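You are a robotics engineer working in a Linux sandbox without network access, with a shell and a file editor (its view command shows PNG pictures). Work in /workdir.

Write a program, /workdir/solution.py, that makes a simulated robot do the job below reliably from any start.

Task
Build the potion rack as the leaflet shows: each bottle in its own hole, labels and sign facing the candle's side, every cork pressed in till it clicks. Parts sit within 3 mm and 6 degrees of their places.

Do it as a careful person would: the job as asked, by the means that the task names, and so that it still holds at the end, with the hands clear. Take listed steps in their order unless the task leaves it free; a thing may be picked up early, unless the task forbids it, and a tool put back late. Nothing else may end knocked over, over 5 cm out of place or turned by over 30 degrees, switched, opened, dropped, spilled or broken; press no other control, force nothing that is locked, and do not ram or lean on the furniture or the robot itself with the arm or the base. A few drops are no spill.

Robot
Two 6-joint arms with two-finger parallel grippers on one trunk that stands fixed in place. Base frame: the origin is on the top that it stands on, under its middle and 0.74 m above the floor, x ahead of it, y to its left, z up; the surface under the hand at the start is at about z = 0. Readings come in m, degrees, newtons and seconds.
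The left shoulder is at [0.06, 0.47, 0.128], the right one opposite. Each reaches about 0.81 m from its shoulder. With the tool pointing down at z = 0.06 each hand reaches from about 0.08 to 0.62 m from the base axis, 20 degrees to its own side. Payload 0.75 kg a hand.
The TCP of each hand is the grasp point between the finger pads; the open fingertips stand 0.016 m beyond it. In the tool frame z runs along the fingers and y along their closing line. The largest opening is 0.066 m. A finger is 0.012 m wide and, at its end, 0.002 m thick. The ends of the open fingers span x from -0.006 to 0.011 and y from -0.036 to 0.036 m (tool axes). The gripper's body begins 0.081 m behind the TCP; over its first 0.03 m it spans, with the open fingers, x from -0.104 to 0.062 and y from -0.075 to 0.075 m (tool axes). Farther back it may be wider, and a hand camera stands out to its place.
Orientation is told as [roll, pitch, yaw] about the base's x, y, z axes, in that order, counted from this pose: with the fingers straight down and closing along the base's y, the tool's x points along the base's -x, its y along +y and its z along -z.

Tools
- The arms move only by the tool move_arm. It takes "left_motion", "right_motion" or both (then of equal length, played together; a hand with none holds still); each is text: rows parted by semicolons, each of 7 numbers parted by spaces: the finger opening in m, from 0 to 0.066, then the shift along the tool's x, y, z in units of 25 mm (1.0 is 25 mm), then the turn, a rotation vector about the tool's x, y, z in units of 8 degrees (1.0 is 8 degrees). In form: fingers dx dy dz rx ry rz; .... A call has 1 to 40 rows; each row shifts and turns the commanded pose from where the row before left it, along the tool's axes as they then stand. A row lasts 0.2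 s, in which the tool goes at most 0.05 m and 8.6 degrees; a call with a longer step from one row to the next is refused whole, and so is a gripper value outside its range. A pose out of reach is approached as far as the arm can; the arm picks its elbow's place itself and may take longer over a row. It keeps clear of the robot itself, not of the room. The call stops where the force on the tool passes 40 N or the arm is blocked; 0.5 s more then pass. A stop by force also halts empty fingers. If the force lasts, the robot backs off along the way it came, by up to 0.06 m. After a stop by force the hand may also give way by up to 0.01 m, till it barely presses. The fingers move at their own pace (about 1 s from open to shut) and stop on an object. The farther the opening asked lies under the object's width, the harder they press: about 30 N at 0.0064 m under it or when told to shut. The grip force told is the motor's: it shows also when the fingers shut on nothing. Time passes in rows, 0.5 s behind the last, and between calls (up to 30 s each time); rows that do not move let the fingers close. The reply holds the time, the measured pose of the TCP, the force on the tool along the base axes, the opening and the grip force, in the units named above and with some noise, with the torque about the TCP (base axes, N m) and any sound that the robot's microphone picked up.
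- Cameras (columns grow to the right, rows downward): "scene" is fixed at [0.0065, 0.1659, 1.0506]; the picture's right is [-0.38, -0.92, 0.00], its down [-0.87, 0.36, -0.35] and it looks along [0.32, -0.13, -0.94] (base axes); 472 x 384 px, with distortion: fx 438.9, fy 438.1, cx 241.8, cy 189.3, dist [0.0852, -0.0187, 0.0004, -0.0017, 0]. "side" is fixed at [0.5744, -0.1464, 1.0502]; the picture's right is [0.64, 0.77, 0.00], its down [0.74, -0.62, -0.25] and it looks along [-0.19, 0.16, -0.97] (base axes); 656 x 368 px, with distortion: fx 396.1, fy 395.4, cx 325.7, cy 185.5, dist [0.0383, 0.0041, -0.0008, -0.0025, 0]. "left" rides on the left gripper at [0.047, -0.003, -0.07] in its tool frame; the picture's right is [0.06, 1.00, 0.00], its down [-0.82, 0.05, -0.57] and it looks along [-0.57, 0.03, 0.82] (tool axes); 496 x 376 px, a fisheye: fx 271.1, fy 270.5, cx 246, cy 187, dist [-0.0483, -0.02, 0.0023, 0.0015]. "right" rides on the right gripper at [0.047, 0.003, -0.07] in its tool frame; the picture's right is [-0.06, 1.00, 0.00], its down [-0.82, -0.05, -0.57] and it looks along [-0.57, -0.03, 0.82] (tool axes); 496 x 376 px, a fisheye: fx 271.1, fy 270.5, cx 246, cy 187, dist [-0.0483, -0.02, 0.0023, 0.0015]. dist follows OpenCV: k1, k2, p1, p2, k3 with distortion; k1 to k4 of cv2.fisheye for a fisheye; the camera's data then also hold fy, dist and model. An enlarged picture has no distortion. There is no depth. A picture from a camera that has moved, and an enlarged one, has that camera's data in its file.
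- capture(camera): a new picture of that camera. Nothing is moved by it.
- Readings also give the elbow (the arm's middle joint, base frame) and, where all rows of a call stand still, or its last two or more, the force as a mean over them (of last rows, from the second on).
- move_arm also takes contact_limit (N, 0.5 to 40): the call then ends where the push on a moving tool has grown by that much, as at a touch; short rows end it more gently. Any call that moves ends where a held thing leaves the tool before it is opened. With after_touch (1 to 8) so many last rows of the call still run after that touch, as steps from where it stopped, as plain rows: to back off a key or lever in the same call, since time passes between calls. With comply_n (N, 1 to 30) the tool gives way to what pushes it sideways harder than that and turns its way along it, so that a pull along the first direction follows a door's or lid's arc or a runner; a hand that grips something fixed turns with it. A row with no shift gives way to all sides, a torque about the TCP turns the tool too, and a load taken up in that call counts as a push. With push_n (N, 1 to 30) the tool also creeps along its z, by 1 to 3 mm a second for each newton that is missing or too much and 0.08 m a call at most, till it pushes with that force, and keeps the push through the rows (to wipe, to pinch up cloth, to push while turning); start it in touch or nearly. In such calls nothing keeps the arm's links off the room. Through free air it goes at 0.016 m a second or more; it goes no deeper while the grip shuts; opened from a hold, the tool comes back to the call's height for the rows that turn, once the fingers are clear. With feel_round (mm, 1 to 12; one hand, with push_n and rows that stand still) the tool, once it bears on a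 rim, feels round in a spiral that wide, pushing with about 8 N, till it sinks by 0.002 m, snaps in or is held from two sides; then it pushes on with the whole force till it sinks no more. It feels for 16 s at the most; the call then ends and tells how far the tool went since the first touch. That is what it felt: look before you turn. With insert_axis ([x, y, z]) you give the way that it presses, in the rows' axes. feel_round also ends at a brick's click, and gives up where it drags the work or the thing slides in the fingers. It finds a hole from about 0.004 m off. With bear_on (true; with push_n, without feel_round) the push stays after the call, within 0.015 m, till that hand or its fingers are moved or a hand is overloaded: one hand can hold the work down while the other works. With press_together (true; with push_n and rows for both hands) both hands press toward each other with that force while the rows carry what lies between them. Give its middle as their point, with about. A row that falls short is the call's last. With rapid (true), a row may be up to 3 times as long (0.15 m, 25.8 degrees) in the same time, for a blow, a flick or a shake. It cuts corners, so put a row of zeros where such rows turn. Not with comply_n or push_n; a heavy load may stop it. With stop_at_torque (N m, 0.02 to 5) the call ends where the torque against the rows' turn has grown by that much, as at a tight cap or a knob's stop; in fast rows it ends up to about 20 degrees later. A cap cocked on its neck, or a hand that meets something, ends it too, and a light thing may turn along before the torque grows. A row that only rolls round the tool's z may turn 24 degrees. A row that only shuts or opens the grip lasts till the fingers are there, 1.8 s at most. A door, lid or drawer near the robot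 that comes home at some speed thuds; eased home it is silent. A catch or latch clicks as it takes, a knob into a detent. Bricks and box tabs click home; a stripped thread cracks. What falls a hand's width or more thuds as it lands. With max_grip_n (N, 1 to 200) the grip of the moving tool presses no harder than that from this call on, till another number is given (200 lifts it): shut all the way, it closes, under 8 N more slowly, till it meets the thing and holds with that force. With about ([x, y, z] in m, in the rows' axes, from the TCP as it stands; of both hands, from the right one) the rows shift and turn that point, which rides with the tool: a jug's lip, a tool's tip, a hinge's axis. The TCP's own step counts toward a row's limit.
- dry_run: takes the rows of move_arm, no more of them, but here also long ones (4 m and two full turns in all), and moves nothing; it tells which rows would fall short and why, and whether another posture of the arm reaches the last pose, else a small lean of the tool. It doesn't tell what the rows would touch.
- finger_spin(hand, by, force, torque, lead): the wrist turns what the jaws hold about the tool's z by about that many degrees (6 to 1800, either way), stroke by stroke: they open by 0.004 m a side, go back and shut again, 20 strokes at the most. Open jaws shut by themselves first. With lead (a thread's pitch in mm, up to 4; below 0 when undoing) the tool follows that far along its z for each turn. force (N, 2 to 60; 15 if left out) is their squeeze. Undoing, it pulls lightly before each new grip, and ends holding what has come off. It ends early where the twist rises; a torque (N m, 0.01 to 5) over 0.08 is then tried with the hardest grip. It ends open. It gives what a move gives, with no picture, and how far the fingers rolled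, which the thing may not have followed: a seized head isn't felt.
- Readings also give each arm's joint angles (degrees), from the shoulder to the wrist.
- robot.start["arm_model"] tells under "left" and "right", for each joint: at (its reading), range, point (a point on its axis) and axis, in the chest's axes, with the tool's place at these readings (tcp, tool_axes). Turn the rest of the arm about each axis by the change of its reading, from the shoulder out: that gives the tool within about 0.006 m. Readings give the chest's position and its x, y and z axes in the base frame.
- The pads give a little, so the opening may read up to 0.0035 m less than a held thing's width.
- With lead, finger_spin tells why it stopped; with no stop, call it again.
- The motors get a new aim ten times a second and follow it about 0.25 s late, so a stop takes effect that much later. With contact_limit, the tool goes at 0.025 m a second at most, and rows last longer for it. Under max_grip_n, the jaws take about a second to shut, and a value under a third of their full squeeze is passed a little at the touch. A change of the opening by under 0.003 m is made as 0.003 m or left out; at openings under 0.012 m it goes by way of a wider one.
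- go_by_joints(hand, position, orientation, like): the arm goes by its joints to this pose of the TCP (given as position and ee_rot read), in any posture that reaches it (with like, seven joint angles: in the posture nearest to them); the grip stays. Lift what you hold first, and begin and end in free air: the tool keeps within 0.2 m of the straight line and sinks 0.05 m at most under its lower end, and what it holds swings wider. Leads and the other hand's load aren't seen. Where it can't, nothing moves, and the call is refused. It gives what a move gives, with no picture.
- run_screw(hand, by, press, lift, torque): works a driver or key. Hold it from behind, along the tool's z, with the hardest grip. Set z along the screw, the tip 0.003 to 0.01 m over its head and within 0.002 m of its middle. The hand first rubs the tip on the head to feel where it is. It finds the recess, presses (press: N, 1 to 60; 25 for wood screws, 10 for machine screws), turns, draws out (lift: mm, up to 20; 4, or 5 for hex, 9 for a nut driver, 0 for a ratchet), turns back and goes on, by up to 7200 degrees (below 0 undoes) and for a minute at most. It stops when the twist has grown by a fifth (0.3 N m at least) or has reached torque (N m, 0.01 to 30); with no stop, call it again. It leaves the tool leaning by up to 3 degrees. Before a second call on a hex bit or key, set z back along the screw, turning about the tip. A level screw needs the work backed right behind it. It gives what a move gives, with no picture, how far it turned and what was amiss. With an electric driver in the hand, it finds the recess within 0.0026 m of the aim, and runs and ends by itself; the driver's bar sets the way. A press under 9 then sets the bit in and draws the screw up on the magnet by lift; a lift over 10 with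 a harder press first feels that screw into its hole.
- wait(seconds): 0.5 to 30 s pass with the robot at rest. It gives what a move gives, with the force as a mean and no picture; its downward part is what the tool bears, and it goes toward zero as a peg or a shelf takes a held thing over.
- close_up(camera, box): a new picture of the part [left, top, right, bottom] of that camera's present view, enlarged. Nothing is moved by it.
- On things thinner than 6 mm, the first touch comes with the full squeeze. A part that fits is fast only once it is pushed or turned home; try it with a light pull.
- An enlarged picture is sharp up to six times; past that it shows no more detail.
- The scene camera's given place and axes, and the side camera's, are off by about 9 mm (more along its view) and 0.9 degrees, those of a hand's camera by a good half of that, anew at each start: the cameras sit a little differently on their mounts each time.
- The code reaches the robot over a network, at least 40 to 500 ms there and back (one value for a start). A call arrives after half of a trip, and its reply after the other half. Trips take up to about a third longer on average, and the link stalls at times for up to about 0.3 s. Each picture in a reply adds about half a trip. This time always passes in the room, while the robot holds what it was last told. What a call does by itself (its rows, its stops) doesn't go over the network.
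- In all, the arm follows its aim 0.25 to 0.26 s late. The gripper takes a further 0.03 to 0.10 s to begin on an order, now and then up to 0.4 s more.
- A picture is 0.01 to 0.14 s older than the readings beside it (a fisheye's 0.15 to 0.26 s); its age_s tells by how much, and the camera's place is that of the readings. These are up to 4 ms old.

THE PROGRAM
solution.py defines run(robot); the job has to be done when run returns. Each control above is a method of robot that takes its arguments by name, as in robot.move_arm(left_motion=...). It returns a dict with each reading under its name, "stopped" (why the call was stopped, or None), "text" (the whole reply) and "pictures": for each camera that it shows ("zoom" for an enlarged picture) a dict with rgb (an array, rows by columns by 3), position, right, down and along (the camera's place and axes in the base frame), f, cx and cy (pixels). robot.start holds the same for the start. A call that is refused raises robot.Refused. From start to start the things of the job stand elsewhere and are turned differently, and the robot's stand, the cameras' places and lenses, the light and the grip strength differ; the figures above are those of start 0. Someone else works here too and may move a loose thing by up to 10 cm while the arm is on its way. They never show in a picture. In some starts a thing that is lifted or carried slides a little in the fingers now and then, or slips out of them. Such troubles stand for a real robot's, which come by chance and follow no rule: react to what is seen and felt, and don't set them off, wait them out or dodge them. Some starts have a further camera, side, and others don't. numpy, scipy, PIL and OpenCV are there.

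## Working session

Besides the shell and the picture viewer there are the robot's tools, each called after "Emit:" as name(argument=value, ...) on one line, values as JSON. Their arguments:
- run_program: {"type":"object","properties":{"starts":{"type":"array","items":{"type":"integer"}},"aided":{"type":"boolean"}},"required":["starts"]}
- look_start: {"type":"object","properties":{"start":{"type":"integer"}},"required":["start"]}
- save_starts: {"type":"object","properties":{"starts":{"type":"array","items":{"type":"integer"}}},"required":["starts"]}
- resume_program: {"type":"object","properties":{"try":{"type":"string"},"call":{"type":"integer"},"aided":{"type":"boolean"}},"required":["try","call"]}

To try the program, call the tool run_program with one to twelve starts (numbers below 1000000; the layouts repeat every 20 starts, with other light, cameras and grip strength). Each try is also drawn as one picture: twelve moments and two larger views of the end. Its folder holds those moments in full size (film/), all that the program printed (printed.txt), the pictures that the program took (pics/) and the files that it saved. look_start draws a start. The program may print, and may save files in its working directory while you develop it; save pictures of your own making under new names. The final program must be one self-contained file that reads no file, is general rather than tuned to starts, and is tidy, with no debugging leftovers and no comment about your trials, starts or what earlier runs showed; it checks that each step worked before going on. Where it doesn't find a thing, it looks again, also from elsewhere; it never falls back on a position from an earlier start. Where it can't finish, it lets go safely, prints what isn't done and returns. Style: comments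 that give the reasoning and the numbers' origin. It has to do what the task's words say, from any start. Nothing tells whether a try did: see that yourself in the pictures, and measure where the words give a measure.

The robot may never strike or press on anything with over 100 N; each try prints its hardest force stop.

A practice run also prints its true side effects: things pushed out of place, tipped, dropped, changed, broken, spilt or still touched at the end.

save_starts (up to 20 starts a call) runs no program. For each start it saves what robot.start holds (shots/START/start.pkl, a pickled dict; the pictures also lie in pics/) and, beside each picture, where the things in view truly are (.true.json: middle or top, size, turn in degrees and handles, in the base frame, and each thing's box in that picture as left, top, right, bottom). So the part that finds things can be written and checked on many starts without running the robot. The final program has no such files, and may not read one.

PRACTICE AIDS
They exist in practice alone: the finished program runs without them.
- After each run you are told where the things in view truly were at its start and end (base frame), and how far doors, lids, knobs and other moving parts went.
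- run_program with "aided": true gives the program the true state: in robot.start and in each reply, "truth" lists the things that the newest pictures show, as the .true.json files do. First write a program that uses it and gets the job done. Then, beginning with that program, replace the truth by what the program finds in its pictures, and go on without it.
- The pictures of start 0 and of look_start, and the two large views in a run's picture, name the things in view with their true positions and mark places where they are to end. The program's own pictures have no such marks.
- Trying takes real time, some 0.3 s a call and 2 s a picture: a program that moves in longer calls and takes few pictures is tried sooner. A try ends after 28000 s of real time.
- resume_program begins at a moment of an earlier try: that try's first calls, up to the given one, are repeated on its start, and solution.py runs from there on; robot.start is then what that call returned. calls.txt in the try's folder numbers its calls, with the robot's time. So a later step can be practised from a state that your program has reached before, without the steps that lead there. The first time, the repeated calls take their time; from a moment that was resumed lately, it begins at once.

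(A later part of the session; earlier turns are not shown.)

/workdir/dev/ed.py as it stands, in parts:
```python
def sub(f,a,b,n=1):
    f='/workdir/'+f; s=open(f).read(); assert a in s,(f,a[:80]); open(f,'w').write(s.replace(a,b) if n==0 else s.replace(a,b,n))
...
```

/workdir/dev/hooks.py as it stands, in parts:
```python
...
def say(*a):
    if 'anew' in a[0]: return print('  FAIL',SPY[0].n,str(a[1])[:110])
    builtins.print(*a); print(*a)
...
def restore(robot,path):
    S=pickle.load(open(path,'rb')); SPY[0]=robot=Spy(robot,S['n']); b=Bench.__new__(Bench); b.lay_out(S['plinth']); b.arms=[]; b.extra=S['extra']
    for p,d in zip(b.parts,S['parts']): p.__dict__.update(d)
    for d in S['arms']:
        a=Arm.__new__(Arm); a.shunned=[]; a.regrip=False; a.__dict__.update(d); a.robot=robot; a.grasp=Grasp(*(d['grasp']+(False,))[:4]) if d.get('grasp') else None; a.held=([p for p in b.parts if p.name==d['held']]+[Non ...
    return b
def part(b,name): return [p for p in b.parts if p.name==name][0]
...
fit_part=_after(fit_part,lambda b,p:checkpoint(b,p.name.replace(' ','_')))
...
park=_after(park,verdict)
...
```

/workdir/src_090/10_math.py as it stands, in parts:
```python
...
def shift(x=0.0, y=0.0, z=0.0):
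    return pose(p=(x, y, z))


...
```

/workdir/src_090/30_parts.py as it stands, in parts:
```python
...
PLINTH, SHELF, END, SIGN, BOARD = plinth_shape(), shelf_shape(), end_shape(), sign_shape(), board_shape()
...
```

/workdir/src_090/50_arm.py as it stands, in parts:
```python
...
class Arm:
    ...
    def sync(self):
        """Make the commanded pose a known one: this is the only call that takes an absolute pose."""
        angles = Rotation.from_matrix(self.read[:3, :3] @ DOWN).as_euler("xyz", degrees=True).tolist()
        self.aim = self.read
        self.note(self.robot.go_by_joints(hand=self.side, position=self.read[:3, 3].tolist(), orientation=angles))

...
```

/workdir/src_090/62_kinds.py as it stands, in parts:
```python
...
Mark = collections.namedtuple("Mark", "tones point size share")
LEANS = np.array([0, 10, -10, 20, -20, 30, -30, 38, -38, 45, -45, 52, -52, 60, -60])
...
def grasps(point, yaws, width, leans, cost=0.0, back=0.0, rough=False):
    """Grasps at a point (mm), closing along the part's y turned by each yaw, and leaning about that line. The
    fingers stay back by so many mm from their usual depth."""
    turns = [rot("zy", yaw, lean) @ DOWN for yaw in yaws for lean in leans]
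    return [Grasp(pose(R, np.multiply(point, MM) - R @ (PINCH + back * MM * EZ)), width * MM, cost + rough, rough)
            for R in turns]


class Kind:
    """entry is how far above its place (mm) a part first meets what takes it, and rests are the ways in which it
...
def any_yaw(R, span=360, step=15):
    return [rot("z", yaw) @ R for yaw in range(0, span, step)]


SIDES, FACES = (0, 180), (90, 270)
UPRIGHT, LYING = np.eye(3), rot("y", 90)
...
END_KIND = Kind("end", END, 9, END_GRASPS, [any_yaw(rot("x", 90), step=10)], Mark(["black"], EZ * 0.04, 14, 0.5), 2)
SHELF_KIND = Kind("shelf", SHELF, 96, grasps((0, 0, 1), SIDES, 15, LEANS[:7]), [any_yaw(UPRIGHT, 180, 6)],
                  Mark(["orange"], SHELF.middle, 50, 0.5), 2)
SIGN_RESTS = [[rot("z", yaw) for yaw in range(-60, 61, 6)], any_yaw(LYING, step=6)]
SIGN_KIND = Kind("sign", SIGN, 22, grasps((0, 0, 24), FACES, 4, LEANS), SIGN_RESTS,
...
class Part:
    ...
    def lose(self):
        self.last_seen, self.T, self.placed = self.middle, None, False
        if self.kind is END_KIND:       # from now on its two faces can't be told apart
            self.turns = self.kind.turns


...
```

```bash
cd /workdir && cat src/75_hands.py
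```

```text
# ------------------------------------------------------------------ measuring what is held and where it goes

def pictures_of(arm, points, margin):
    """One enlarged picture of the points, or one of each end if they spread far along the rack."""
    y = points[:, 1] - points[:, 1].mean()
    groups = [points[y < -0.04], points[y > 0.04]] if np.ptp(y) > 0.18 else [points]
    return [arm.look(group, margin) for group in groups]


def witnessed(bench, arm, points, margin):
    """The other hand's pictures of the points if it is watching, posed as this arm reckons."""
    other = bench.other(arm)
    views = [] if other.witnessing is None else pictures_of(other, points, margin + 0.006)
    for view in views:
        view.T = other.witnessing @ view.T
    return views


def post_witness(bench, arm, rack):
    """A flat part shows only its edge to the hand that holds it, so the other hand looks at its face. The rack, as
    this arm sees it, ties the two cameras together."""
    other, facing = bench.other(arm), arm.T[:3, 1]
    if other.witnessing is None:
        foot = apply(arm.T @ arm.hold, EZ * 0.015)
        vantage = bench.vantage(foot, 0.3, (40, 50, 60), lambda sight: 8 * abs(sight @ facing))
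        if vantage is None:
            return
        bench.stand_at(vantage)
    other.witnessing = rack @ inv(find_rack(bench, other))


def squared(hold, grasp):
    """A part's pose in the tool frame, once the flat pads have drawn it to their middle and turned it to face them."""
    G = hold @ grasp.T @ shift(*PINCH)
    return pose(turn(np.cross(G[:3, 1], EY)) @ G[:3, :3], G[:3, 3] * (1, 0, 1)) @ inv(G) @ hold


def measure_hold(bench, arm, views=None):
    """Find how the part sits in the fingers. Mostly it has stayed as it was or slid down a little; between the pads it
    can also swivel, but hardly turn otherwise."""
    part, points = arm.held, apply(arm.T @ arm.hold, arm.held.shape.points)
    views = witnessed(bench, arm, points, 0.008) + (views or pictures_of(arm, points, 0.008))
    if not arm.grips(arm.grasp.width):
        raise Failure("the " + part.name + " has left the fingers")
    T, pinch, screens = arm.T @ squared(arm.hold, arm.grasp), arm.T @ shift(*PINCH), bench.screens(views, part)
    rolls = (0, -3, 3, -6, 6) if part.kind is SHELF_KIND else (0,)      # the pads touch only its 4 mm edges
    cov = about(spread([0.25 + max(rolls) / 5, 1, 0.2], [0.8, 0.3, 0.8]), pinch, T) + spread(0, [0, 0, 2])
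    fit = max((Fit(part.shape, pinch @ pose(rot("x", roll)) @ inv(pinch) @ T, cov, views, screens, widest=8)
               for roll in rolls), key=lambda fit: fit.score)
    if fit.support < 0.85:
        slid = [pinch @ pose(rot("y", lean), EZ * z * MM) @ inv(pinch) @ T
                for lean in (0, -6, 6, -14, 14, -25, 25) for z in (0, -4, 4, -8, 8, -13, 13)]
        slid += [T @ shift(z=z * MM) for z in (-15, -10, -5, 5, 10, 15)]
        other = locate(part.shape, T, about(spread([0.25, 3, 0.2], [2, 0.3, 2]), pinch, T), views, screens, slid, 5)
        if other.score > fit.score + 0.08 and other.length_found() > fit.length_found():
            fit = other
    snap(fit, 'hold ' + part.name)
    print('   hold', part.name, round(fit.support, 2), round(fit.score, 2), fmt(gap(inv(arm.T) @ fit.T, inv(arm.T) @ T)), arm.opening)
    arm.hold = inv(arm.T) @ fit.T
    return fit.score


def find_rack(bench, arm, views=()):
    """The plinth's pose as this arm sees it now, from all that has been built on it."""
    placed, rack = [p for p in bench.parts if p.placed], Shape().add(PLINTH)
    for p in placed:
        rack.add(p.shape, p.place)
    views = [arm.look(apply(bench.plinth, rack.done().points), 0.01), *views]
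    screens = bench.screens(views, *placed)
    fit = locate(rack, bench.plinth, spread([0.15, 0.15, 0.35], 1.5), views, screens)
    if fit.support < 0.6:
        wider = locate(rack, bench.plinth, spread([0.15, 0.15, 3], [10, 6, 1.5]), views, screens)
        fit = max(fit, wider, key=lambda f: f.score)
    snap(fit, 'rack')
    print('   rack', arm.side, round(fit.support, 2), fmt(gap(fit.T, bench.plinth)))
    if fit.support < 0.4:
        raise Failure("the rack is not to be seen")
    # The parts have a few mm of play, so the plinth alone has the last word.
    screens += [(p.shape, fit.T @ p.place) for p in placed]
    plinth = Fit(PLINTH, fit.T, spread([0.1, 0.1, 0.3], [1.5, 1.5, 0.3]), views, screens, widest=6)
    print('   plinth', round(plinth.support, 2), fmt(gap(plinth.T, fit.T))[2:])
    if plinth.support <= 0.8:
        return fit.T
    bench.follow(plinth.T)
    return plinth.T


def sight_place(bench, arm, witness):
    """Measure the hold, and the held part's place as this arm sees it now. Also tells by how much the parts that
    take it have shifted its mouth, since they have some play."""
    part = arm.held
    foot = apply(raised(bench.place_of(part), part.kind.entry), part.shape.points[part.shape.points[:, 2] < 0.012])
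    views = pictures_of(arm, np.r_[apply(arm.T @ arm.hold, part.shape.points), foot], 0.015)
    rack, offsets = find_rack(bench, arm, views), []
    if witness:
        post_witness(bench, arm, rack)
        views = pictures_of(arm, np.r_[apply(arm.T @ arm.hold, part.shape.points), foot], 0.015)
    measure_hold(bench, arm, views)
    views = views + witnessed(bench, arm, foot, 0.02) * bool(part.hosts)
    for host in part.hosts:
        T, mouth = rack @ host.place, EZ * (part.place[2, 3] + part.kind.entry - host.place[2, 3])
        play = spread([1.2 if host.kind is END_KIND else 0.3, 0.4, 0.5], [0.8, 1.0, 0.3])
        fit = locate(host.shape, T, play, views, bench.screens(views, host))
        offsets += [apply(fit.T, mouth) - apply(T, mouth)] * bool(fit.support > 0.55)
        snap(fit, 'host ' + host.name)
        print('   host', host.name, round(fit.support, 2), (1000 * (apply(fit.T, mouth) - apply(T, mouth))).round(2))
    return rack @ part.place, shift(*np.mean(offsets or [np.zeros(3)], axis=0))


def measure_placed(bench, arm, part):
    """Measure a part that should be in its place; gives its pose as this arm sees it."""
    points = apply(bench.place_of(part), part.shape.points)
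    views = pictures_of(arm, points, 0.015)
    rack = find_rack(bench, arm, views)
    views, T = witnessed(bench, arm, points, 0.01) + views, rack @ part.place
    fit = locate(part.shape, T, spread(1.5, 1.5), views, bench.screens(views, part))
    snap(fit, 'check ' + part.name)
    print('   CHECK', part.name, round(fit.support, 2), round(fit.score, 2), fmt(gap(fit.T, T))[:3], ((apply(fit.T, part.shape.middle) - apply(T, part.shape.middle)) * 1000).round(1))
    if fit.score < 0.45 or fit.count < 25:
        raise Failure("the " + part.name + " is not to be seen in its place")
    part.T = bench.plinth @ inv(rack) @ fit.T
    return fit.T


def check_placed(bench, part, arm=None):
    """Measure a part in its place, first from where a hand is. It counts as missing only when it isn't seen from
    two other sides either."""
    top, sights = apply(bench.place_of(part), EZ * part.shape.points[:, 2].max()), []
    for _ in range(3):
        with contextlib.suppress(Failure):
            if arm is None:
                vantage = bench.vantage(top, 0.2 + part.shape.radius, (30, 42, 54), lambda sight: (
                    2 * sight[0] - crowded(sight, sights)), [part, *part.hosts])
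                if vantage is None:
                    break
                sights.append(vantage[2])
                arm = bench.stand_at(vantage)[0]
            return measure_placed(bench, arm, part)
        arm = None
    part.lose()
    raise Failure("the " + part.name + " is not in its place")


def turned_by(bench, part):
    """How many degrees a part is off the way in which it is to stand."""
    off = inv(bench.place_of(part)) @ part.T
    return tilt_of(off) if part.kind.round else degrees_between(off, np.eye(4))


def accept(bench, part):
    """Count a part as placed if it is within about two thirds of the 3 mm and 6 degrees allowed."""
    off = np.linalg.norm(part.middle - apply(bench.place_of(part), part.shape.middle))
    if off < 2.2 * MM and turned_by(bench, part) < 4 and part.kind is not CORK_KIND:
        part.T, part.placed = bench.place_of(part), True


# ------------------------------------------------------------------ picking up and setting down

WRIGGLES = [pose(rot("z", 2)), shift(y=2 * MM), shift(x=2 * MM), pose(rot("x", 2)), pose(rot("z", 4))]


def is_engaged(bench, part):
    """Whether a part's foot is already in what takes it."""
    off = (inv(bench.place_of(part)) @ part.T)[:3, 3]
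    return math.hypot(*off[:2]) < 4 * MM and off[2] < part.kind.entry - 2 * MM and turned_by(bench, part) < 20


def stays_in(bench, part):
    """Whether a part is to be pushed on from where it is. The sign isn't: it would only drag the ends about."""
    return is_engaged(bench, part) and part.kind is not SIGN_KIND


def pick(bench, move, part):
    """Take a part, after a last look at it, and lift it unless it stays in."""
    arm, grasp = move.arm, move.grasp
    part.T, back = move.start.T, standoff(part, grasp)
    arm.grip = move.start.opening
    bench.travel(arm, part.T @ grasp.T @ shift(z=-back))
    refind(bench, arm, part)
    if distance_between(part.T, move.start.T) > 6 * MM or degrees_between(part.T, move.start.T) > 8:
        raise Failure("the " + part.name + " has moved")
    T = part.T @ grasp.T
    must(arm.move(T @ shift(z=0.012 - back)))
    stopped = arm.move(T, 0.008)
    print('   at grasp', fmt(gap(arm.T, T)), end='')
    if not stopped and distance_between(arm.T, T) < 7 * MM:
        arm.steer(PINCH, apply(T, PINCH), 1.2 * MM, 1.2 * MM)
    print(fmt(gap(arm.T, T)))
    if distance_between(arm.T, T) < 4 * MM:
        arm.fingers(0)
    if not arm.grips(grasp.width) or arm.grip > 0:
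        print('   missed', arm.opening)
        let_go(arm, move.start.opening, back)
        raise Failure("the fingers missed the " + part.name)
    arm.held, arm.grasp, arm.hold, arm.regrip = part, grasp, squared(inv(arm.T) @ part.T, grasp), False
    if not stays_in(bench, part):
        hold = arm.hold
        must(arm.move(raised(arm.T, 0.035), 0.008))
        # A poor fit means that it hangs askew or that something has come along, unless only its edge is in sight.
        if measure_hold(bench, arm) < 0.5 and not part.kind.flat:
            arm.hold = hold
            lower(arm, hold, part.T, 2 * MM)
            let_go(arm, move.start.opening, back)
            raise Failure("the " + part.name + " is not held as it should be")
        part.T = arm.T @ arm.hold


def let_go(arm, opening, back):
    arm.fingers(opening)
    if arm.held:
        arm.held.T, arm.held = arm.T @ arm.hold, None
    must(arm.move(arm.T @ shift(z=-back), 0.008))


def lower(arm, hold, T, depth):
    """Line what is held (hold is its pose in the tool frame) up over a pose, then lower it by the shoulder alone,
    which keeps it on a known arc. Tells how far below the pose it got."""
    q = arm.joints_for(T @ inv(hold)) + (0, 1.2, 0, 0, 0, 0)
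    must(arm.drive([arm.q + (q - arm.q) * t for t in (0.25, 0.5, 0.75, 1)]))
    arm.line_up(hold[:3, 3], T[:3, 3], 0.4 * MM, 2.5 * MM)
    return sink(arm, hold, T, depth)


def sink(arm, hold, T, depth):
    """Go on down till it is that deep or bears on something. The arm yields about 1 mm a newton, so stopping when
    it lags by 5 mm keeps the touch light; folded up it is stiffer, and then the force tells first."""
    tip = hold[:3, 3]
    print('      sink', end=' ')
    lever = np.linalg.norm(arm.levers(tip, arm.q)[:, 1])
    while True:
        print(fmt(gap(arm.T @ hold, T))[3:].round(1), end=' ')
        lag, sunk = arm.q[1] + arm.trail[0, 1] - arm.backward(arm.aim)[1], T[2, 3] - apply(arm.T, tip)[2]
        if sunk > depth or lag * lever > 5 * MM or arm.force[2] > BEARING:
            print(arm.force)
            return sunk
        must(arm.push_joints([0, -3 * MM / lever, 0, 0, 0, 0], 2))


def wriggle(arm, step):
    """Rock the held part both ways about its foot."""
    pivot, aim = shift(*apply(arm.aim, arm.hold[:3, 3])), arm.aim
    aside = pivot @ step @ inv(pivot) @ aim
    print('      wriggle')
    must(arm.play([aside, aside, blend(aim, aside, -1), blend(aim, aside, -1), aim]))


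def try_mouth(arm, mouth):
    """How deep the held part goes into the mouth of its place. If it is caught a little way in, it is wriggled,
    since pulling it out would lift what it is caught in; but not one that would only turn in the fingers."""
    depth = 4.5 * MM
    sunk = lower(arm, arm.hold, mouth, depth)
    for step in WRIGGLES * (not arm.held.kind.round and arm.held.kind is not SHELF_KIND):
        if 0.9 * MM < sunk < depth:
            wriggle(arm, step)
            sunk = sink(arm, arm.hold, mouth, depth)
    return sunk


def hook_on(arm, goal):
    """The sign slides freely along the ends' forks till its notches, which are 6 mm deep, have dropped over them.
    Wriggling would only drag the ends about, so it is lifted off and tried a little to either side."""
    mouths = (shift(0, y * MM, 6 * MM) @ goal for y in (0, -1, 1))
    return any(lower(arm, arm.hold, mouth, 4.5 * MM) > 3.5 * MM for mouth in mouths)


def hover(arm, mouth):
    must(arm.move(raised(arm.T, mouth[2, 3] + HOVER - (arm.T @ arm.hold)[2, 3]), 0.006))


def thread(bench, arm, turned):
    """Get the held part into the mouth of its place; gives the place and the mouth's shift as this arm sees them.
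    The arm strays by about as much as the parts have play, so it may take some light tries."""
    part, planned = arm.held, arm.hold
    foot = part.shape.points[part.shape.points[:, 2] < 0.5 * MM]
    for again in range(2 if part.kind.round else 4):
        place, aside = sight_place(bench, arm, part.kind.flat or again and part.kind is not SHELF_KIND)
        swivel = degrees_between(squared(arm.hold, arm.grasp), squared(planned, arm.grasp))
        if swivel > 6 or distance_between(arm.hold, planned) > 8 * MM:
            raise Failure("the " + part.name + " has shifted in the fingers")
        mouth = raised(aside @ place @ turned, part.kind.entry)
        for y in np.array([0, -0.6, 0.6]) * MM:
            if try_mouth(arm, shift(y=y) @ mouth) > 2.8 * MM:
                clear = measure_hold(bench, arm) > 0.6 or part.kind is not SHELF_KIND
                print('   in', fmt(gap(arm.T @ arm.hold, mouth)))
                if clear and apply(arm.T @ arm.hold, foot)[:, 2].max() < mouth[2, 3] - 2.5 * MM:
                    if part.kind is not SIGN_KIND or hook_on(arm, aside @ place @ turned):
                        return place, aside
                break
        hover(arm, mouth)
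        if degrees_between(arm.hold, squared(arm.hold, arm.grasp)) > 2:
            # Caught at one end, the shelf has rolled in the fingers. Set down beside its slots, it rolls back.
            print('   LEVEL')
            arm.hold = squared(arm.hold, arm.grasp)
            lower(arm, arm.hold, shift(y=3.5 * MM) @ mouth, 4.5 * MM)
            hover(arm, mouth)
    arm.regrip = True
    raise Failure("the " + part.name + " does not go in")


def seat(arm, goal):
    """Take a threaded part down to its place, in stretches short enough to keep the push light if it jams."""
    wriggles = list(WRIGGLES)
    for T in line(arm.T, goal @ inv(arm.hold), 0.015, 90):
        must(arm.move(T, 0.005, free=False))
        while arm.T[2, 3] - T[2, 3] > 4 * MM and wriggles:
            wriggle(arm, wriggles.pop(0))
        if arm.T[2, 3] - T[2, 3] > 4 * MM:
            raise Failure("the " + arm.held.name + " jams")
    print('   down', fmt(gap(arm.T @ arm.hold, goal)), arm.force)
    arm.steer(PINCH, apply(goal @ inv(arm.hold), PINCH), 0.8 * MM, 2 * MM)
    print('   down', fmt(gap(arm.T @ arm.hold, goal)), arm.force)


def set_in(bench, move):
    """Set the held part in its place, let go, and check that it has stayed there."""
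    arm, part = move.arm, move.arm.held
    turned = inv(bench.place_of(part)) @ move.end.T
    if stays_in(bench, part):
        place, aside = sight_place(bench, arm, part.kind.flat)
    else:
        bench.travel(arm, raised(move.end.T, part.kind.entry + HOVER) @ inv(arm.hold))
        place, aside = thread(bench, arm, turned)
    seat(arm, (aside @ place if part.kind is CORK_KIND else place) @ turned)      # the others draw their hosts along
    let_go(arm, move.end.opening, standoff(part, move.grasp))
    check_placed(bench, part, arm)
    accept(bench, part)
    if not part.placed and not is_plugged(bench, part):
        raise Failure("the " + part.name + " does not sit in its place")


def is_plugged(bench, part):
    """Whether a part is a cork that stands straight in its bottle's neck. Unpressed, it stands 1.2 mm proud."""
    return part.kind is CORK_KIND and is_engaged(bench, part) and tilt_of(part.T) < 8 and (
        part.T[2, 3] < bench.place_of(part)[2, 3] + 3.5 * MM)


def press_home(bench, part):
    """Press a cork in with the shut fingertips till it clicks, which takes about 20 N. Held by its sides, it would
    slide in the fingers."""
    top, obstacles, options = part.T @ shift(z=CORK.points[:, 2].max()), bench.obstacles(None, part), []
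    for arm, yaw, lean in itertools.product(bench.arms, range(0, 360, 15), LEANS[:5]):
        R = rot("zy", yaw, lean) @ DOWN
        T = pose(R, top[:3, 3] - R @ TIPS)
        cost = arm.strain(T) + arm.strain(raised(T, 0.05)) + abs(lean) / 8 + distance_between(T, arm.T)
        if cost < math.inf:
            options.append((cost + degrees_between(T, arm.T) / 300 + 9 * ramp(obstacles.hand(T, 0), 8 * MM, 0), arm, T))
    _, arm, T = min(options, key=lambda option: option[0])
    print('press', arm.side, round(_, 2), round(180 - tilt_of(T)))
    arm.grip = 0.035
    bench.travel(arm, raised(T, 0.045))
    try:
        top = shift(*apply(measure_placed(bench, arm, part), EZ * CORK.points[:, 2].max()))
    except Failure:
        arm.shunned.append(T)
        check_placed(bench, part)
        raise
    if not is_plugged(bench, part):
        raise Failure("the " + part.name + " is not straight in the neck")
    arm.fingers(0)
    try:
        if lower(arm, pose(T[:3, :3].T, TIPS), top, 4 * MM) > 4 * MM:
            raise Failure("the fingertips missed the " + part.name)
        for _ in range(16):
            print('      ', ((apply(arm.T, TIPS) - top[:3, 3]) * 1000).round(1), arm.force, (arm.backward(arm.aim) - arm.q).round(2))
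            part.placed = "snap" in arm.reply.get("heard", "")
            if part.placed or arm.force[2] > 35:        # the robot stops by itself at 40 N
                break
            must(arm.bear_down(TIPS, top[:3, 3], 3))
    finally:
        arm.move(raised(arm.T, 0.045), 0.008)
    if not part.placed:
        arm.shunned.append(T)
        raise Failure("the " + part.name + " did not click")
    part.T = bench.place_of(part)


def put_down(bench, move):
    """Set the held part down on the board, to be taken anew."""
    arm, part = move.arm, move.arm.held
    bench.travel(arm, raised(move.end.T, HOVER) @ inv(arm.hold))
    measure_hold(bench, arm)
    lower(arm, arm.hold, move.end.T, 4 * MM)
    let_go(arm, move.end.opening, standoff(part, move.grasp))
    part.T = move.end.T
    refind(bench, arm, part)
```

```bash
cd /workdir && cat dev/e18.py dev/hooks.py && grep -n "SHELF" src/30_parts.py && ls runs/090_start95 && sed -n 255,300p runs/090_start95/calls.txt | cut -c1-120
```

```text
CK={73:('082','cork_of_the_blue_bottle','sign'),72:('082','cork_of_the_blue_bottle','sign'),63:('081','cork_of_the_blue_bottle','sign'),66:('081','cork_of_the_blue_bottle','sign'),69:('081','cork_of_the_blue_bottle','sign'),64:('081','cork_of_the_blue_bottle','sign')}
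def run(robot):
    s=int(os.getcwd().split('start')[-1]); b=restore(robot,'/workdir/runs/%s_start%d/ck_%s.pkl'%(CK[s][0],s,CK[s][1]))
    try:
        for p in b.parts:
            if not p.placed:
                fit_part(b,p)
                if p.name==CK[s][2]: break
    except Failure as e: say('Stopped',e)
    park(b)
import pickle, os, time
np.set_printoptions(precision=3,suppress=True,linewidth=200)
import builtins
_LOGF=open('log.txt','w')
def print(*a,**k): builtins.print(*a,**k,file=_LOGF,flush=True)
def say(*a):
    if 'anew' in a[0]: return print('  FAIL',SPY[0].n,str(a[1])[:110])
    builtins.print(*a); print(*a)
def fmt(d): return np.r_[np.degrees(d[:3]),d[3:]*1000].round(2)
class Spy:
    def __init__(s,robot,n=0): s.r=robot; s.n=n; s.start=robot.start; s.Refused=robot.Refused; s.truth={}; s.last=robot.start; n,s.n=s.n,0; s.watch(robot.start); s.n=n
    def watch(s,r):
        if 'left_position' in r: s.tcp=[np.array(r[k+'_position']) for k in('left','right')]
        for t in r.get('truth') or []:
            if re.search('shirt|napkin|cloth|towel',t['name']) or 'centre' not in t: continue
            c=np.array(t['centre']); old=s.truth.setdefault(t['name'],[])
            if min([np.linalg.norm(c-p) for p in s.__dict__.get('tcp',[])]+[9])<0.09 and c[2]>0.03: continue
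            if not any(np.linalg.norm(c-o)<0.004 for o in old):
                old.append(c)
                if s.n>0: print('   [%d] TRUTH'%s.n,t['name'],(c*1000).round().tolist(),t['yaw'],t['tilt'])
    def __getattr__(s,name):
        def call(**k):
            if s.n>2000: raise RuntimeError('too many calls')
            r=getattr(s.r,name)(**k); s.n+=1; s.last=s.last if name=='dry_run' else r
            if name=='dry_run': print('   [%d] dry'%s.n,r['text'][:30],'no clear' in r['text']); return r
            s.watch(r)
            if r.get('stopped'): print('   [%d] STOP %s'%(s.n,r['stopped'][:150]))
            snd=[l for l in r['text'].split('\n') if not re.match(r'(clock|left|right|chest|head pan|[0-9.]+ times|taken)',l) and l.strip() and l!=r.get('stopped')]
            if snd: print('   [%d]'%s.n,str(snd)[:200])
            return r
        return call
SPY=[None]; FITS=[]
def draw(view,fits,label=''):
    im=np.clip(view.rgb,0,255).astype('u1').copy()
    for f in fits:
        k=0
        for o in f.outlines:
            if o.view is view:
                for p,ok in zip(view.project(apply(f.T,o.local)),f.found[k:k+len(o)]):
                    cv2.circle(im,tuple((p*8).astype(int).tolist()),7,(0,255,0) if ok else (255,0,255),-1,cv2.LINE_AA,3)
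            k+=len(o)
    cv2.putText(im,label,(4,16),0,.55,(255,255,0),1,cv2.LINE_AA)
    return im
def snap(fit,label,view=None):
    os.makedirs('ov',exist_ok=True); FITS.append(0)
    v=view or (fit.outlines[0].view if fit.outlines else None)
    if v is not None: cv2.imwrite('ov/%03d_%s.jpg'%(SPY[0].n,label.replace(' ','_')),draw(v,[fit] if fit else [],'%d %s %.2f'%(SPY[0].n,label,fit.support if fit else 0))[...,::-1])
def truth(name,near=None):
    tr=[t for t in (SPY[0].last.get('truth') or []) if name in t['name']]
    if near is not None: tr=sorted(tr,key=lambda t:np.linalg.norm(np.array(t['centre'])-near))[:1]
    return [(t['centre'],t['yaw'],t['tilt']) for t in tr]
def state_of(b):
    return dict(n=SPY[0].n,plinth=b.plinth,arms=[{k:(v.name if k=='held' and v is not None else tuple(v) if k=='grasp' and v is not None else v) for k,v in a.__dict__.items() if k not in('robot','calibration')} for a in b.arms],
        parts=[{k:v for k,v in p.__dict__.items() if k not in('kind','shape','hosts','place','turns')} for p in b.parts],extra=getattr(b,'extra',None))
def checkpoint(b,name):
    pickle.dump(state_of(b),open('ck_%s.pkl'%name,'wb')); print('CHECKPOINT',name,'call',SPY[0].n)
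def restore(robot,path):
    S=pickle.load(open(path,'rb')); SPY[0]=robot=Spy(robot,S['n']); b=Bench.__new__(Bench); b.lay_out(S['plinth']); b.arms=[]; b.extra=S['extra']
    for p,d in zip(b.parts,S['parts']): p.__dict__.update(d)
    for d in S['arms']:
        a=Arm.__new__(Arm); a.shunned=[]; a.regrip=False; a.__dict__.update(d); a.robot=robot; a.grasp=Grasp(*(d['grasp']+(False,))[:4]) if d.get('grasp') else None; a.held=([p for p in b.parts if p.name==d['held']]+[None])[0]; b.arms.append(a)
    return b
def part(b,name): return [p for p in b.parts if p.name==name][0]
def said(a): return ' | '.join(l for l in a.reply['text'].split('\n') if not re.match(r'(clock|left_|right_|chest)',l))[:300]
import re
_locate=locate; LOG=[]
def _name(s):
    for n,x in dict(PLINTH=PLINTH,SHELF=SHELF,END=END,SIGN=SIGN,CORK=CORK,CANDLE=CANDLE,BOARD=BOARD,BOTTLE=BOTTLE).items():
        if s is x: return n
    return s.__dict__
def locate(shape,guess,cov,views,others=(),starts=None,keep=3):
    f=_locate(shape,guess,cov,views,others,starts,keep)
    if not isinstance(_name(shape),str) and len(shape.edges)>2000 or shape is KIT: return f
    os.makedirs('log',exist_ok=True); LOG.append(0); import sys
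    pickle.dump(dict(n=SPY[0].n,by=sys._getframe(1).f_code.co_name,shape=_name(shape),guess=guess,cov=cov,views=[(v.picture,v.T,v.white,v.scale) for v in views],others=[(_name(s),T) for s,T in others],starts=starts,keep=keep,T=f.T,support=f.support),open('log/%04d_%03d.pkl'%(len(LOG),SPY[0].n),'wb'))
    return f

def profiled(f):
    def run(robot):
        import cProfile,pstats; p=cProfile.Profile()
        try: p.runcall(f,robot)
        finally: pstats.Stats(p,stream=open('prof.txt','w')).sort_stats('cumtime').print_stats(45)
    return run

def guarded(f):
    def run(robot):
        import traceback
        try: f(robot)
        except Exception as e:
            print(traceback.format_exc()); say('CRASH',repr(e)[:200],[(x.name,x.lineno) for x in traceback.extract_tb(e.__traceback__)[-4:]])
    return run

def verdict(b):
    if not SPY[0].start.get('truth'): return
    tr={}
    for cam in('scene','left','right'):
        for t in SPY[0].capture(camera=cam).get('truth') or []:
            if 'centre' in t: tr[t['name'],tuple(t['centre'])]=t
    pl=[t for t in tr.values() if 'plinth' in t['name']]
    P=pose(rot('z',pl[0]['yaw']+90),np.r_[pl[0]['centre'][:2],0.021]) if pl else b.plinth; out=[]; bad=0
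    for p in b.parts:
        c=apply(P@p.place,p.shape.middle); ts=[t for t in tr.values() if p.kind.name in t['name']]
        if not ts: out.append(p.name[:3]+' unseen'); continue
        t=min(ts,key=lambda t:np.linalg.norm(t['centre']-c)); d=np.linalg.norm(t['centre']-c)*1000; yaw=0 if p.kind.round else abs((t['yaw']+90+180)%360-180)
        bad+=d>3 or t['tilt']>6 or yaw>6
        out.append('%s %.1f/%d/%d'%(p.name[:3],d,t['tilt'],yaw))
    say('VERDICT','BAD' if bad else 'ok',SPY[0].n,round(time.process_time())); print(' '.join(out))

_play=Arm.play; _SERVO=open('servo.txt','w')
def _logged(self,aims,grip=None,**o):
    import sys
    q0,a0=self.q.copy(),self.backward(self.aim); r=_play(self,aims,grip,**o); f=sys._getframe(1)
    builtins.print(SPY[0].n,self.side,'/'.join(x.f_code.co_name for x in(f.f_back.f_back,f.f_back,f)),self.held.kind.name if self.held else '-',len(aims),*np.r_[q0,a0,self.q,self.backward(self.aim),self.force].round(3),file=_SERVO,flush=True)
    return r
Arm.play=_logged

def _after(f,g):
    def h(*a):
        r=f(*a); g(*a); return r
    return h
fit_part=_after(fit_part,lambda b,p:checkpoint(b,p.name.replace(' ','_')))
calibrate=_after(calibrate,lambda b:checkpoint(b,'calibrated'))
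allot_corks=_after(allot_corks,lambda b:checkpoint(b,'found'))
park=_after(park,verdict)
_run=run
def run(robot):
    SPY[0]=Spy(robot); _run(SPY[0])
88:PLINTH, SHELF, END, SIGN, BOARD = plinth_shape(), shelf_shape(), end_shape(), sign_shape(), board_shape()
94:BOARD_AT, SHELF_AT, SIGN_AT = shift(0.02, 0, -0.013), shift(-0.098, 0, -0.005), shift(0.135, 0, -0.013)
calls.txt
ck_calibrated.pkl
ck_found.pkl
ck_left_end.pkl
ck_right_end.pkl
film
film.png
log
log.txt
ov
pics
printed.txt
servo.txt
solution.py
255 506.6 s move_arm
256 508.2 s move_arm
257 511.5 s move_arm
258 512.8 s wait
259 513.2 s close_up
260 514.7 s wait
261 515.0 s close_up
262 516.6 s wait
263 517.0 s close_up
264 521.8 s move_arm
265 527.9 s move_arm
266 529.2 s wait
267 529.5 s close_up
268 531.1 s wait
269 531.4 s close_up
270 533.2 s move_arm
271 534.7 s move_arm
272 535.7 s move_arm
273 536.8 s move_arm
274 537.8 s move_arm
275 538.8 s move_arm
276 539.9 s move_arm
277 540.9 s move_arm
278 542.8 s move_arm
279 544.8 s move_arm
280 546.1 s wait
281 546.4 s close_up
282 548.0 s wait
283 548.3 s close_up
284 557.5 s move_arm
285 558.8 s wait
286 560.2 s wait
287 567.1 s move_arm
288 571.0 s move_arm
289 572.3 s wait
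290 572.6 s close_up
291 574.2 s wait
292 574.5 s close_up
293 577.8 s move_arm
294 579.1 s wait
295 579.5 s close_up
296 581.0 s wait
297 581.3 s close_up
298 585.2 s move_arm
299 586.5 s wait
300 586.9 s close_up
```

```bash
cd /workdir/dev && sed -n 1,100p ../src/30_parts.py && cat ed.py && sed -n '/^   hold shelf/,+25p' ../runs/090_start95/log.txt | cut -c1-200 | head -50
```

```text
# ------------------------------------------------------------------ the kit (mm, measured in enlarged pictures)
# Every part's frame is that of its place in the finished rack: z up, x away from the candle's side, the origin in
# the middle of the underside. The plinth's and the board's origins lie in their top faces.

def block(half_x, half_y, z0, z1, x=0.0, y=0.0):
    return np.concatenate([np.c_[rect(half_x, half_y, x, y), [z] * 4] for z in (z0, z1)])


def plinth_shape():
    s = Shape("slate").solid(block(42, 118, -13, 0))
    for outline in (rect(42, 118), rect(18.2, 3.2, 12, 97)[::-1], rect(18.2, 3.2, 12, -97)[::-1],
                    circle(8.3, -29, -62)[::-1]):
        s.face(outline, 0)
    return s.done()


def shelf_shape():
    s = Shape("orange").plate(rect(27, 108), 0, 4, solid=False)
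    holes = [(3.4, -97)] + [(15.5, y) for y in (-69, -23, 23, 69)] + [(3.4, 97)]
    for half, y in holes:
        s.plate(rect(15.5, half, 0, y)[::-1], 0, 4, solid=False)
    sides = [-108] + [y + k * half for half, y in holes for k in (-1, 1)] + [108]
    for a, b in zip(sides[::2], sides[1::2]):
        s.solid(block(16, (b - a) / 2, 0, 4, 0, (a + b) / 2))
    for x in (-21.25, 21.25):
        s.solid(block(5.75, 108, 0, 4, x))
    return s.done()


def upright_plate(tone, half, pieces, thickness, axes):
    """A flat part on edge, from the right half of its outline and the stretches of that which span convex pieces."""
    s, half = Shape(tone), np.array(half, float)
    s.plate(mirrored(half), -thickness / 2, thickness / 2, axes, solid=False)
    for piece in pieces:
        outline = mirrored(half[piece])
        s.solid(np.concatenate([np.c_[outline, [k * thickness / 2] * len(outline)] @ axes for k in (-1, 1)]))
    return s.done()


def end_shape():
    half = [(16.3, 0), (18, 1.7), (18, 9), (27, 9), (27, 27), (15.3, 27), (10.4, 117), (6.4, 123), (2.4, 118),
            (2.4, 107)]
    return upright_plate("black", half, ([0, 1, 2], [3, 4], [5, 6, 7]), 6, np.array([EX, EZ, -EY]))


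def sign_shape():
    half = [(91.7, 0), (93.5, 2.5), (93.5, 6), (100.5, 6), (100.5, 2.5), (102.3, 0), (108, 0), (108, 24), (41, 38)]
    return upright_plate("purple", half, ([0, 2], [2, 6, 7, 8]), 4, np.array([EY, EZ, EX]))


def bottle_shape():
    body = np.r_[block(14.9, 13.7, 1.2, 52.4), block(13.7, 14.9, 1.2, 52.4), block(13.7, 13.7, 0, 53.6)]
    s = Shape().pebble(body)
    s.lathe(11.3, 53.6, 8.8, 57, rims=(False, False)).lathe(8.8, 57, 8.8, 63.4, rims=(False, False))    # the neck
    return s.lathe(10, 63.4, 10, 66).face(circle(6.1)[::-1], 66).done()


def cork_shape():
    return Shape().lathe(6.2, 0.4, 6.2, 8.1, rims=(True, False)).lathe(9.45, 8.1, 9.45, 18.6).done()


def candle_shape():
    flame = np.concatenate([np.c_[circle(r)[::2], [z] * 16] for r, z in ((0.8, 43.3), (3.3, 49.3), (0.4, 60))])
    return Shape().lathe(8, 0.2, 8, 43.3).pebble(flame).done()


def board_shape():
    return Shape().solid(block(165, 330, -8, 0)).face(rect(165, 330), 0).done()


# A finger's sections as (z, x from, x to, y from, y to) in the tool frame, y counted from half the opening.
FINGER = ((-81, -22, 22, 3, 24), (-48, -29, 29, 5, 24), (-20, -15.25, 14.8, 3.6, 18), (16, -2.2, 7.8, 0, 1.7))


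def finger_sections(opening):
    return [[np.c_[rect((x1 - x0) / 2, (y1 - y0) / 2, (x0 + x1) / 2, side * (y0 + y1 + opening / MM) / 2), [z] * 4]
             for z, x0, x1, y0, y1 in FINGER] for side in (1, -1)]


def fingers_shape(opening):
    s = Shape("black").solid(block(30, 75, -102, -81))         # the rail
    for base, root, middle, tip in finger_sections(opening):
        s.solid(np.r_[base, root, middle]).solid(np.r_[middle, tip]).loft(middle, tip, rims=(False, True))
    return s.done()


PLINTH, SHELF, END, SIGN, BOARD = plinth_shape(), shelf_shape(), end_shape(), sign_shape(), board_shape()
BOTTLE, CORK, CANDLE = bottle_shape(), cork_shape(), candle_shape()
COLOURS = ("green", "purple", "red", "blue")
BOARD_TOP, PLINTH_TOP = 8 * MM, 21 * MM
BOARD_RGB = np.array([150.0, 100.0, 60.0])
# Where the kit is laid out on its board, from the middle of the plinth's top.
BOARD_AT, SHELF_AT, SIGN_AT = shift(0.02, 0, -0.013), shift(-0.098, 0, -0.005), shift(0.135, 0, -0.013)
END_AT = {side: shift(0.125, 0.29 * side, -0.013) for side in (1, -1)}
def sub(f,a,b,n=1):
    f='/workdir/'+f; s=open(f).read(); assert a in s,(f,a[:80]); open(f,'w').write(s.replace(a,b) if n==0 else s.replace(a,b,n))
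def cut(f,a,b,new):
    """replace from marker a up to (not including) marker b (None = end)"""
    f='/workdir/'+f; s=open(f).read(); i=s.index(a); j=len(s) if b is None else s.index(b,i+1); open(f,'w').write(s[:i]+new+s[j:])
   hold shelf 0.97 0.9 [ 0.02  0.52 -0.01 -0.62 -0.    3.52] 0.0137
   [284] TRUTH holed shelf [322.0, -243.0, 13.0] -90.0 1
   [284] STOP stopped in row 37 (right hand): the held thing left the tool; the commanded pose is now the measured one
  FAIL 284 stopped in row 37 (right hand): the held thing left the tool; the commanded pose is now the measured one
   pre shelf 0.0 0.0 0 [0. 0. 0. 0. 0. 0.]
   pre shelf 0.0 0.0 0 [0. 0. 0. 0. 0. 0.]
   pre shelf 0.02 0.02 8 [ 0.2   0.07 -1.16 -1.28  0.22 -0.11]
   pre shelf 0.0 0.01 2 [-0.56  0.11 -0.11 -0.32 -1.12  0.31]
tile right [ 332. -252.   26.] 54 616
   tone shelf [0.98 0.  ]
   tone shelf [0.99 0.  ]
   inspect shelf orange 0.59 0.96 [ 318.6 -241.3   11.5] 1
   tone shelf [0.95 0.  ]
   inspect shelf orange 0.59 0.96 [ 318.2 -240.2   12.4] 1
   tone shelf [0.99 0.  ]
   inspect shelf orange 0.68 0.96 [ 319.5 -241.2   10.5] 1
  FAIL 320 no hand can bring the shelf to its place
   pre shelf 0.0 0.0 0 [0. 0. 0. 0. 0. 0.]
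   pre shelf 0.0 0.0 0 [0. 0. 0. 0. 0. 0.]
   pre shelf 0.0 0.0 0 [-0. -0. -0.  0.  0.  0.]
   pre shelf 0.0 0.0 0 [ 0.04  0.01 -0.2  -0.16  0.01 -0.02]
tile right [ 332. -252.   26.] 55 616
   tone shelf [0.79 0.  ]
   tone shelf [0.96 0.  ]
   inspect shelf orange 0.6 0.97 [ 318.5 -240.    11.9] 1
   tone shelf [0.99 0.  ]
```

```bash
cd /workdir/dev && python3 - <<'E'
from ed import *
sub('src/62_kinds.py','''SHELF_KIND = Kind("shelf", SHELF, 96, grasps((0, 0, 1), SIDES, 15, LEANS[:7]), [any_yaw(UPRIGHT, 180, 6)],
                  Mark(["orange"], SHELF.middle, 50, 0.5), 2)
''','''# The shelf is held by the bar between its middle holes. If it lies flat, the fingertips can't reach through them.
SHELF_GRASPS = grasps((0, 0, 1), SIDES, 15, LEANS[:7]) + grasps((0, 0, 1), SIDES, 15, LEANS[:3], 3.0, back=4)
SHELF_KIND = Kind("shelf", SHELF, 96, SHELF_GRASPS, [any_yaw(UPRIGHT, 180, 6)],
                  Mark(["orange"], SHELF.middle, 50, 0.5), 2)
''')
E
cat > e20.py <<'E'
def run(robot):
    b=restore(robot,'/workdir/runs/090_start95/ck_left_end.pkl')
    for a in b.arms: a.sync()
    p=part(b,'shelf'); p.T=shift(*(np.array([0.322,-0.243,0.013])-p.middle))@p.T; p.lose()
    try:
        fit_part(b,p)
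    except Failure as e: say('Stopped',e)
    park(b)
E
cd .. && grep -n "def sync" -A14 src/50_arm.py && python3 build.py hooks.py e20.py
```

```text
151:    def sync(self):
152-        """Make the commanded pose a known one: this is the only call that takes an absolute pose."""
153-        angles = Rotation.from_matrix(self.read[:3, :3] @ DOWN).as_euler("xyz", degrees=True).tolist()
154-        self.aim = self.read
155-        self.note(self.robot.go_by_joints(hand=self.side, position=self.read[:3, 3].tolist(), orientation=angles))
156-
157-    def drive(self, path, free=True):
158-        """Take the joints through these readings. Friction lets each trail its command, so the command leads by
159-        that much, in the direction in which the joint is going."""
160-        last, lead, aims = self.q, self.backward(self.aim) - self.q, []
161-        run = np.zeros(6)
162-        for i, q in enumerate(path):
163-            ahead = path[min(i + 2, len(path) - 1)] - last
164-            lead = np.where(np.abs(ahead) < 0.06, lead, np.where(ahead > 0, self.trail[1], self.trail[0]))
165-            run = np.where(run * (q - last) < 0, 0, run) + q - last
```

Emit:
resume_program(try="090_start95", call=284, aided=true)

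```text
start 95: the program ran to its end; ended at 842 s after 204 calls; force stops 0; side effects: none; picture: runs/091_start95/film.png
truly, at the start (base frame, m): rack end middle [0.46, 0.275, 0.069], turned -90.0 degrees; rack end middle [0.46, -0.305, 0.069], turned -90.0 degrees; holed shelf middle [0.237, -0.015, 0.018], turned -90.0 degrees; potion bottle middle [0.314, 0.364, 0.015], turned -121.0 degrees; potion bottle middle [0.512, -0.384, 0.033], turned -69.0 degrees; potion bottle middle [0.133, 0.085, 0.033], turned -101.0 degrees; potion bottle middle [0.106, -0.095, 0.033], turned -147.0 degrees; potions sign middle [0.47, -0.015, 0.027], turned -90.0 degrees; resin candle middle [0.423, -0.104, 0.038], turned 68.0 degrees; cork stopper middle [0.23, 0.168, 0.018], turned 65.0 degrees; cork stopper middle [0.377, -0.337, 0.018], turned -44.0 degrees; cork stopper middle [0.303, 0.137, 0.018], turned 6.0 degrees; cork stopper middle [0.214, -0.231, 0.018], turned 150.0 degrees; potion rack plinth middle [0.335, -0.015, 0.015], turned -90.0 degrees; potion project board middle [0.355, -0.015, 0.008], turned -90.0 degrees; potion leaflet middle [0.616, -0.015, 0.133], turned -90.0 degrees
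truly, at the end (base frame, m): rack end middle [0.347, 0.083, 0.074], turned -90.0 degrees; rack end middle [0.348, -0.111, 0.074], turned -90.0 degrees; holed shelf middle [0.348, -0.014, 0.041], turned -90.0 degrees; potion bottle middle [0.314, 0.364, 0.015], turned -121.0 degrees; potion bottle middle [0.512, -0.384, 0.033], turned -69.0 degrees; potion bottle middle [0.133, 0.085, 0.033], turned -101.0 degrees; potion bottle middle [0.106, -0.095, 0.033], turned -147.0 degrees; potions sign middle [0.47, -0.015, 0.027], turned -90.0 degrees; resin candle middle [0.423, -0.104, 0.038], turned 68.0 degrees; cork stopper middle [0.23, 0.168, 0.018], turned 65.0 degrees; cork stopper middle [0.377, -0.337, 0.018], turned -44.0 degrees; cork stopper middle [0.303, 0.137, 0.018], turned 6.0 degrees; cork stopper middle [0.214, -0.231, 0.018], turned 150.0 degrees; purple t-shirt middle [0.333, 0.48, 0.032], its own corners (two of the hem, then the upper outer ends) [[0.254, 0.475, 0.001], [0.326, 0.483, 0.001], [0.382, 0.381, 0.001], [0.278, 0.556, 0.001]], the middle of its top edge [0.417, 0.457, 0.005], 20% lying open; cotton napkin middle [0.354, -0.488, 0.023], its own corners [[0.36, -0.498, 0.001], [0.314, -0.584, 0.001], [0.379, -0.514, 0.001], [0.401, -0.366, 0.001]], 21% lying open; potion rack plinth middle [0.335, -0.014, 0.015], turned -90.0 degrees
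VERDICT BAD 467 13
```

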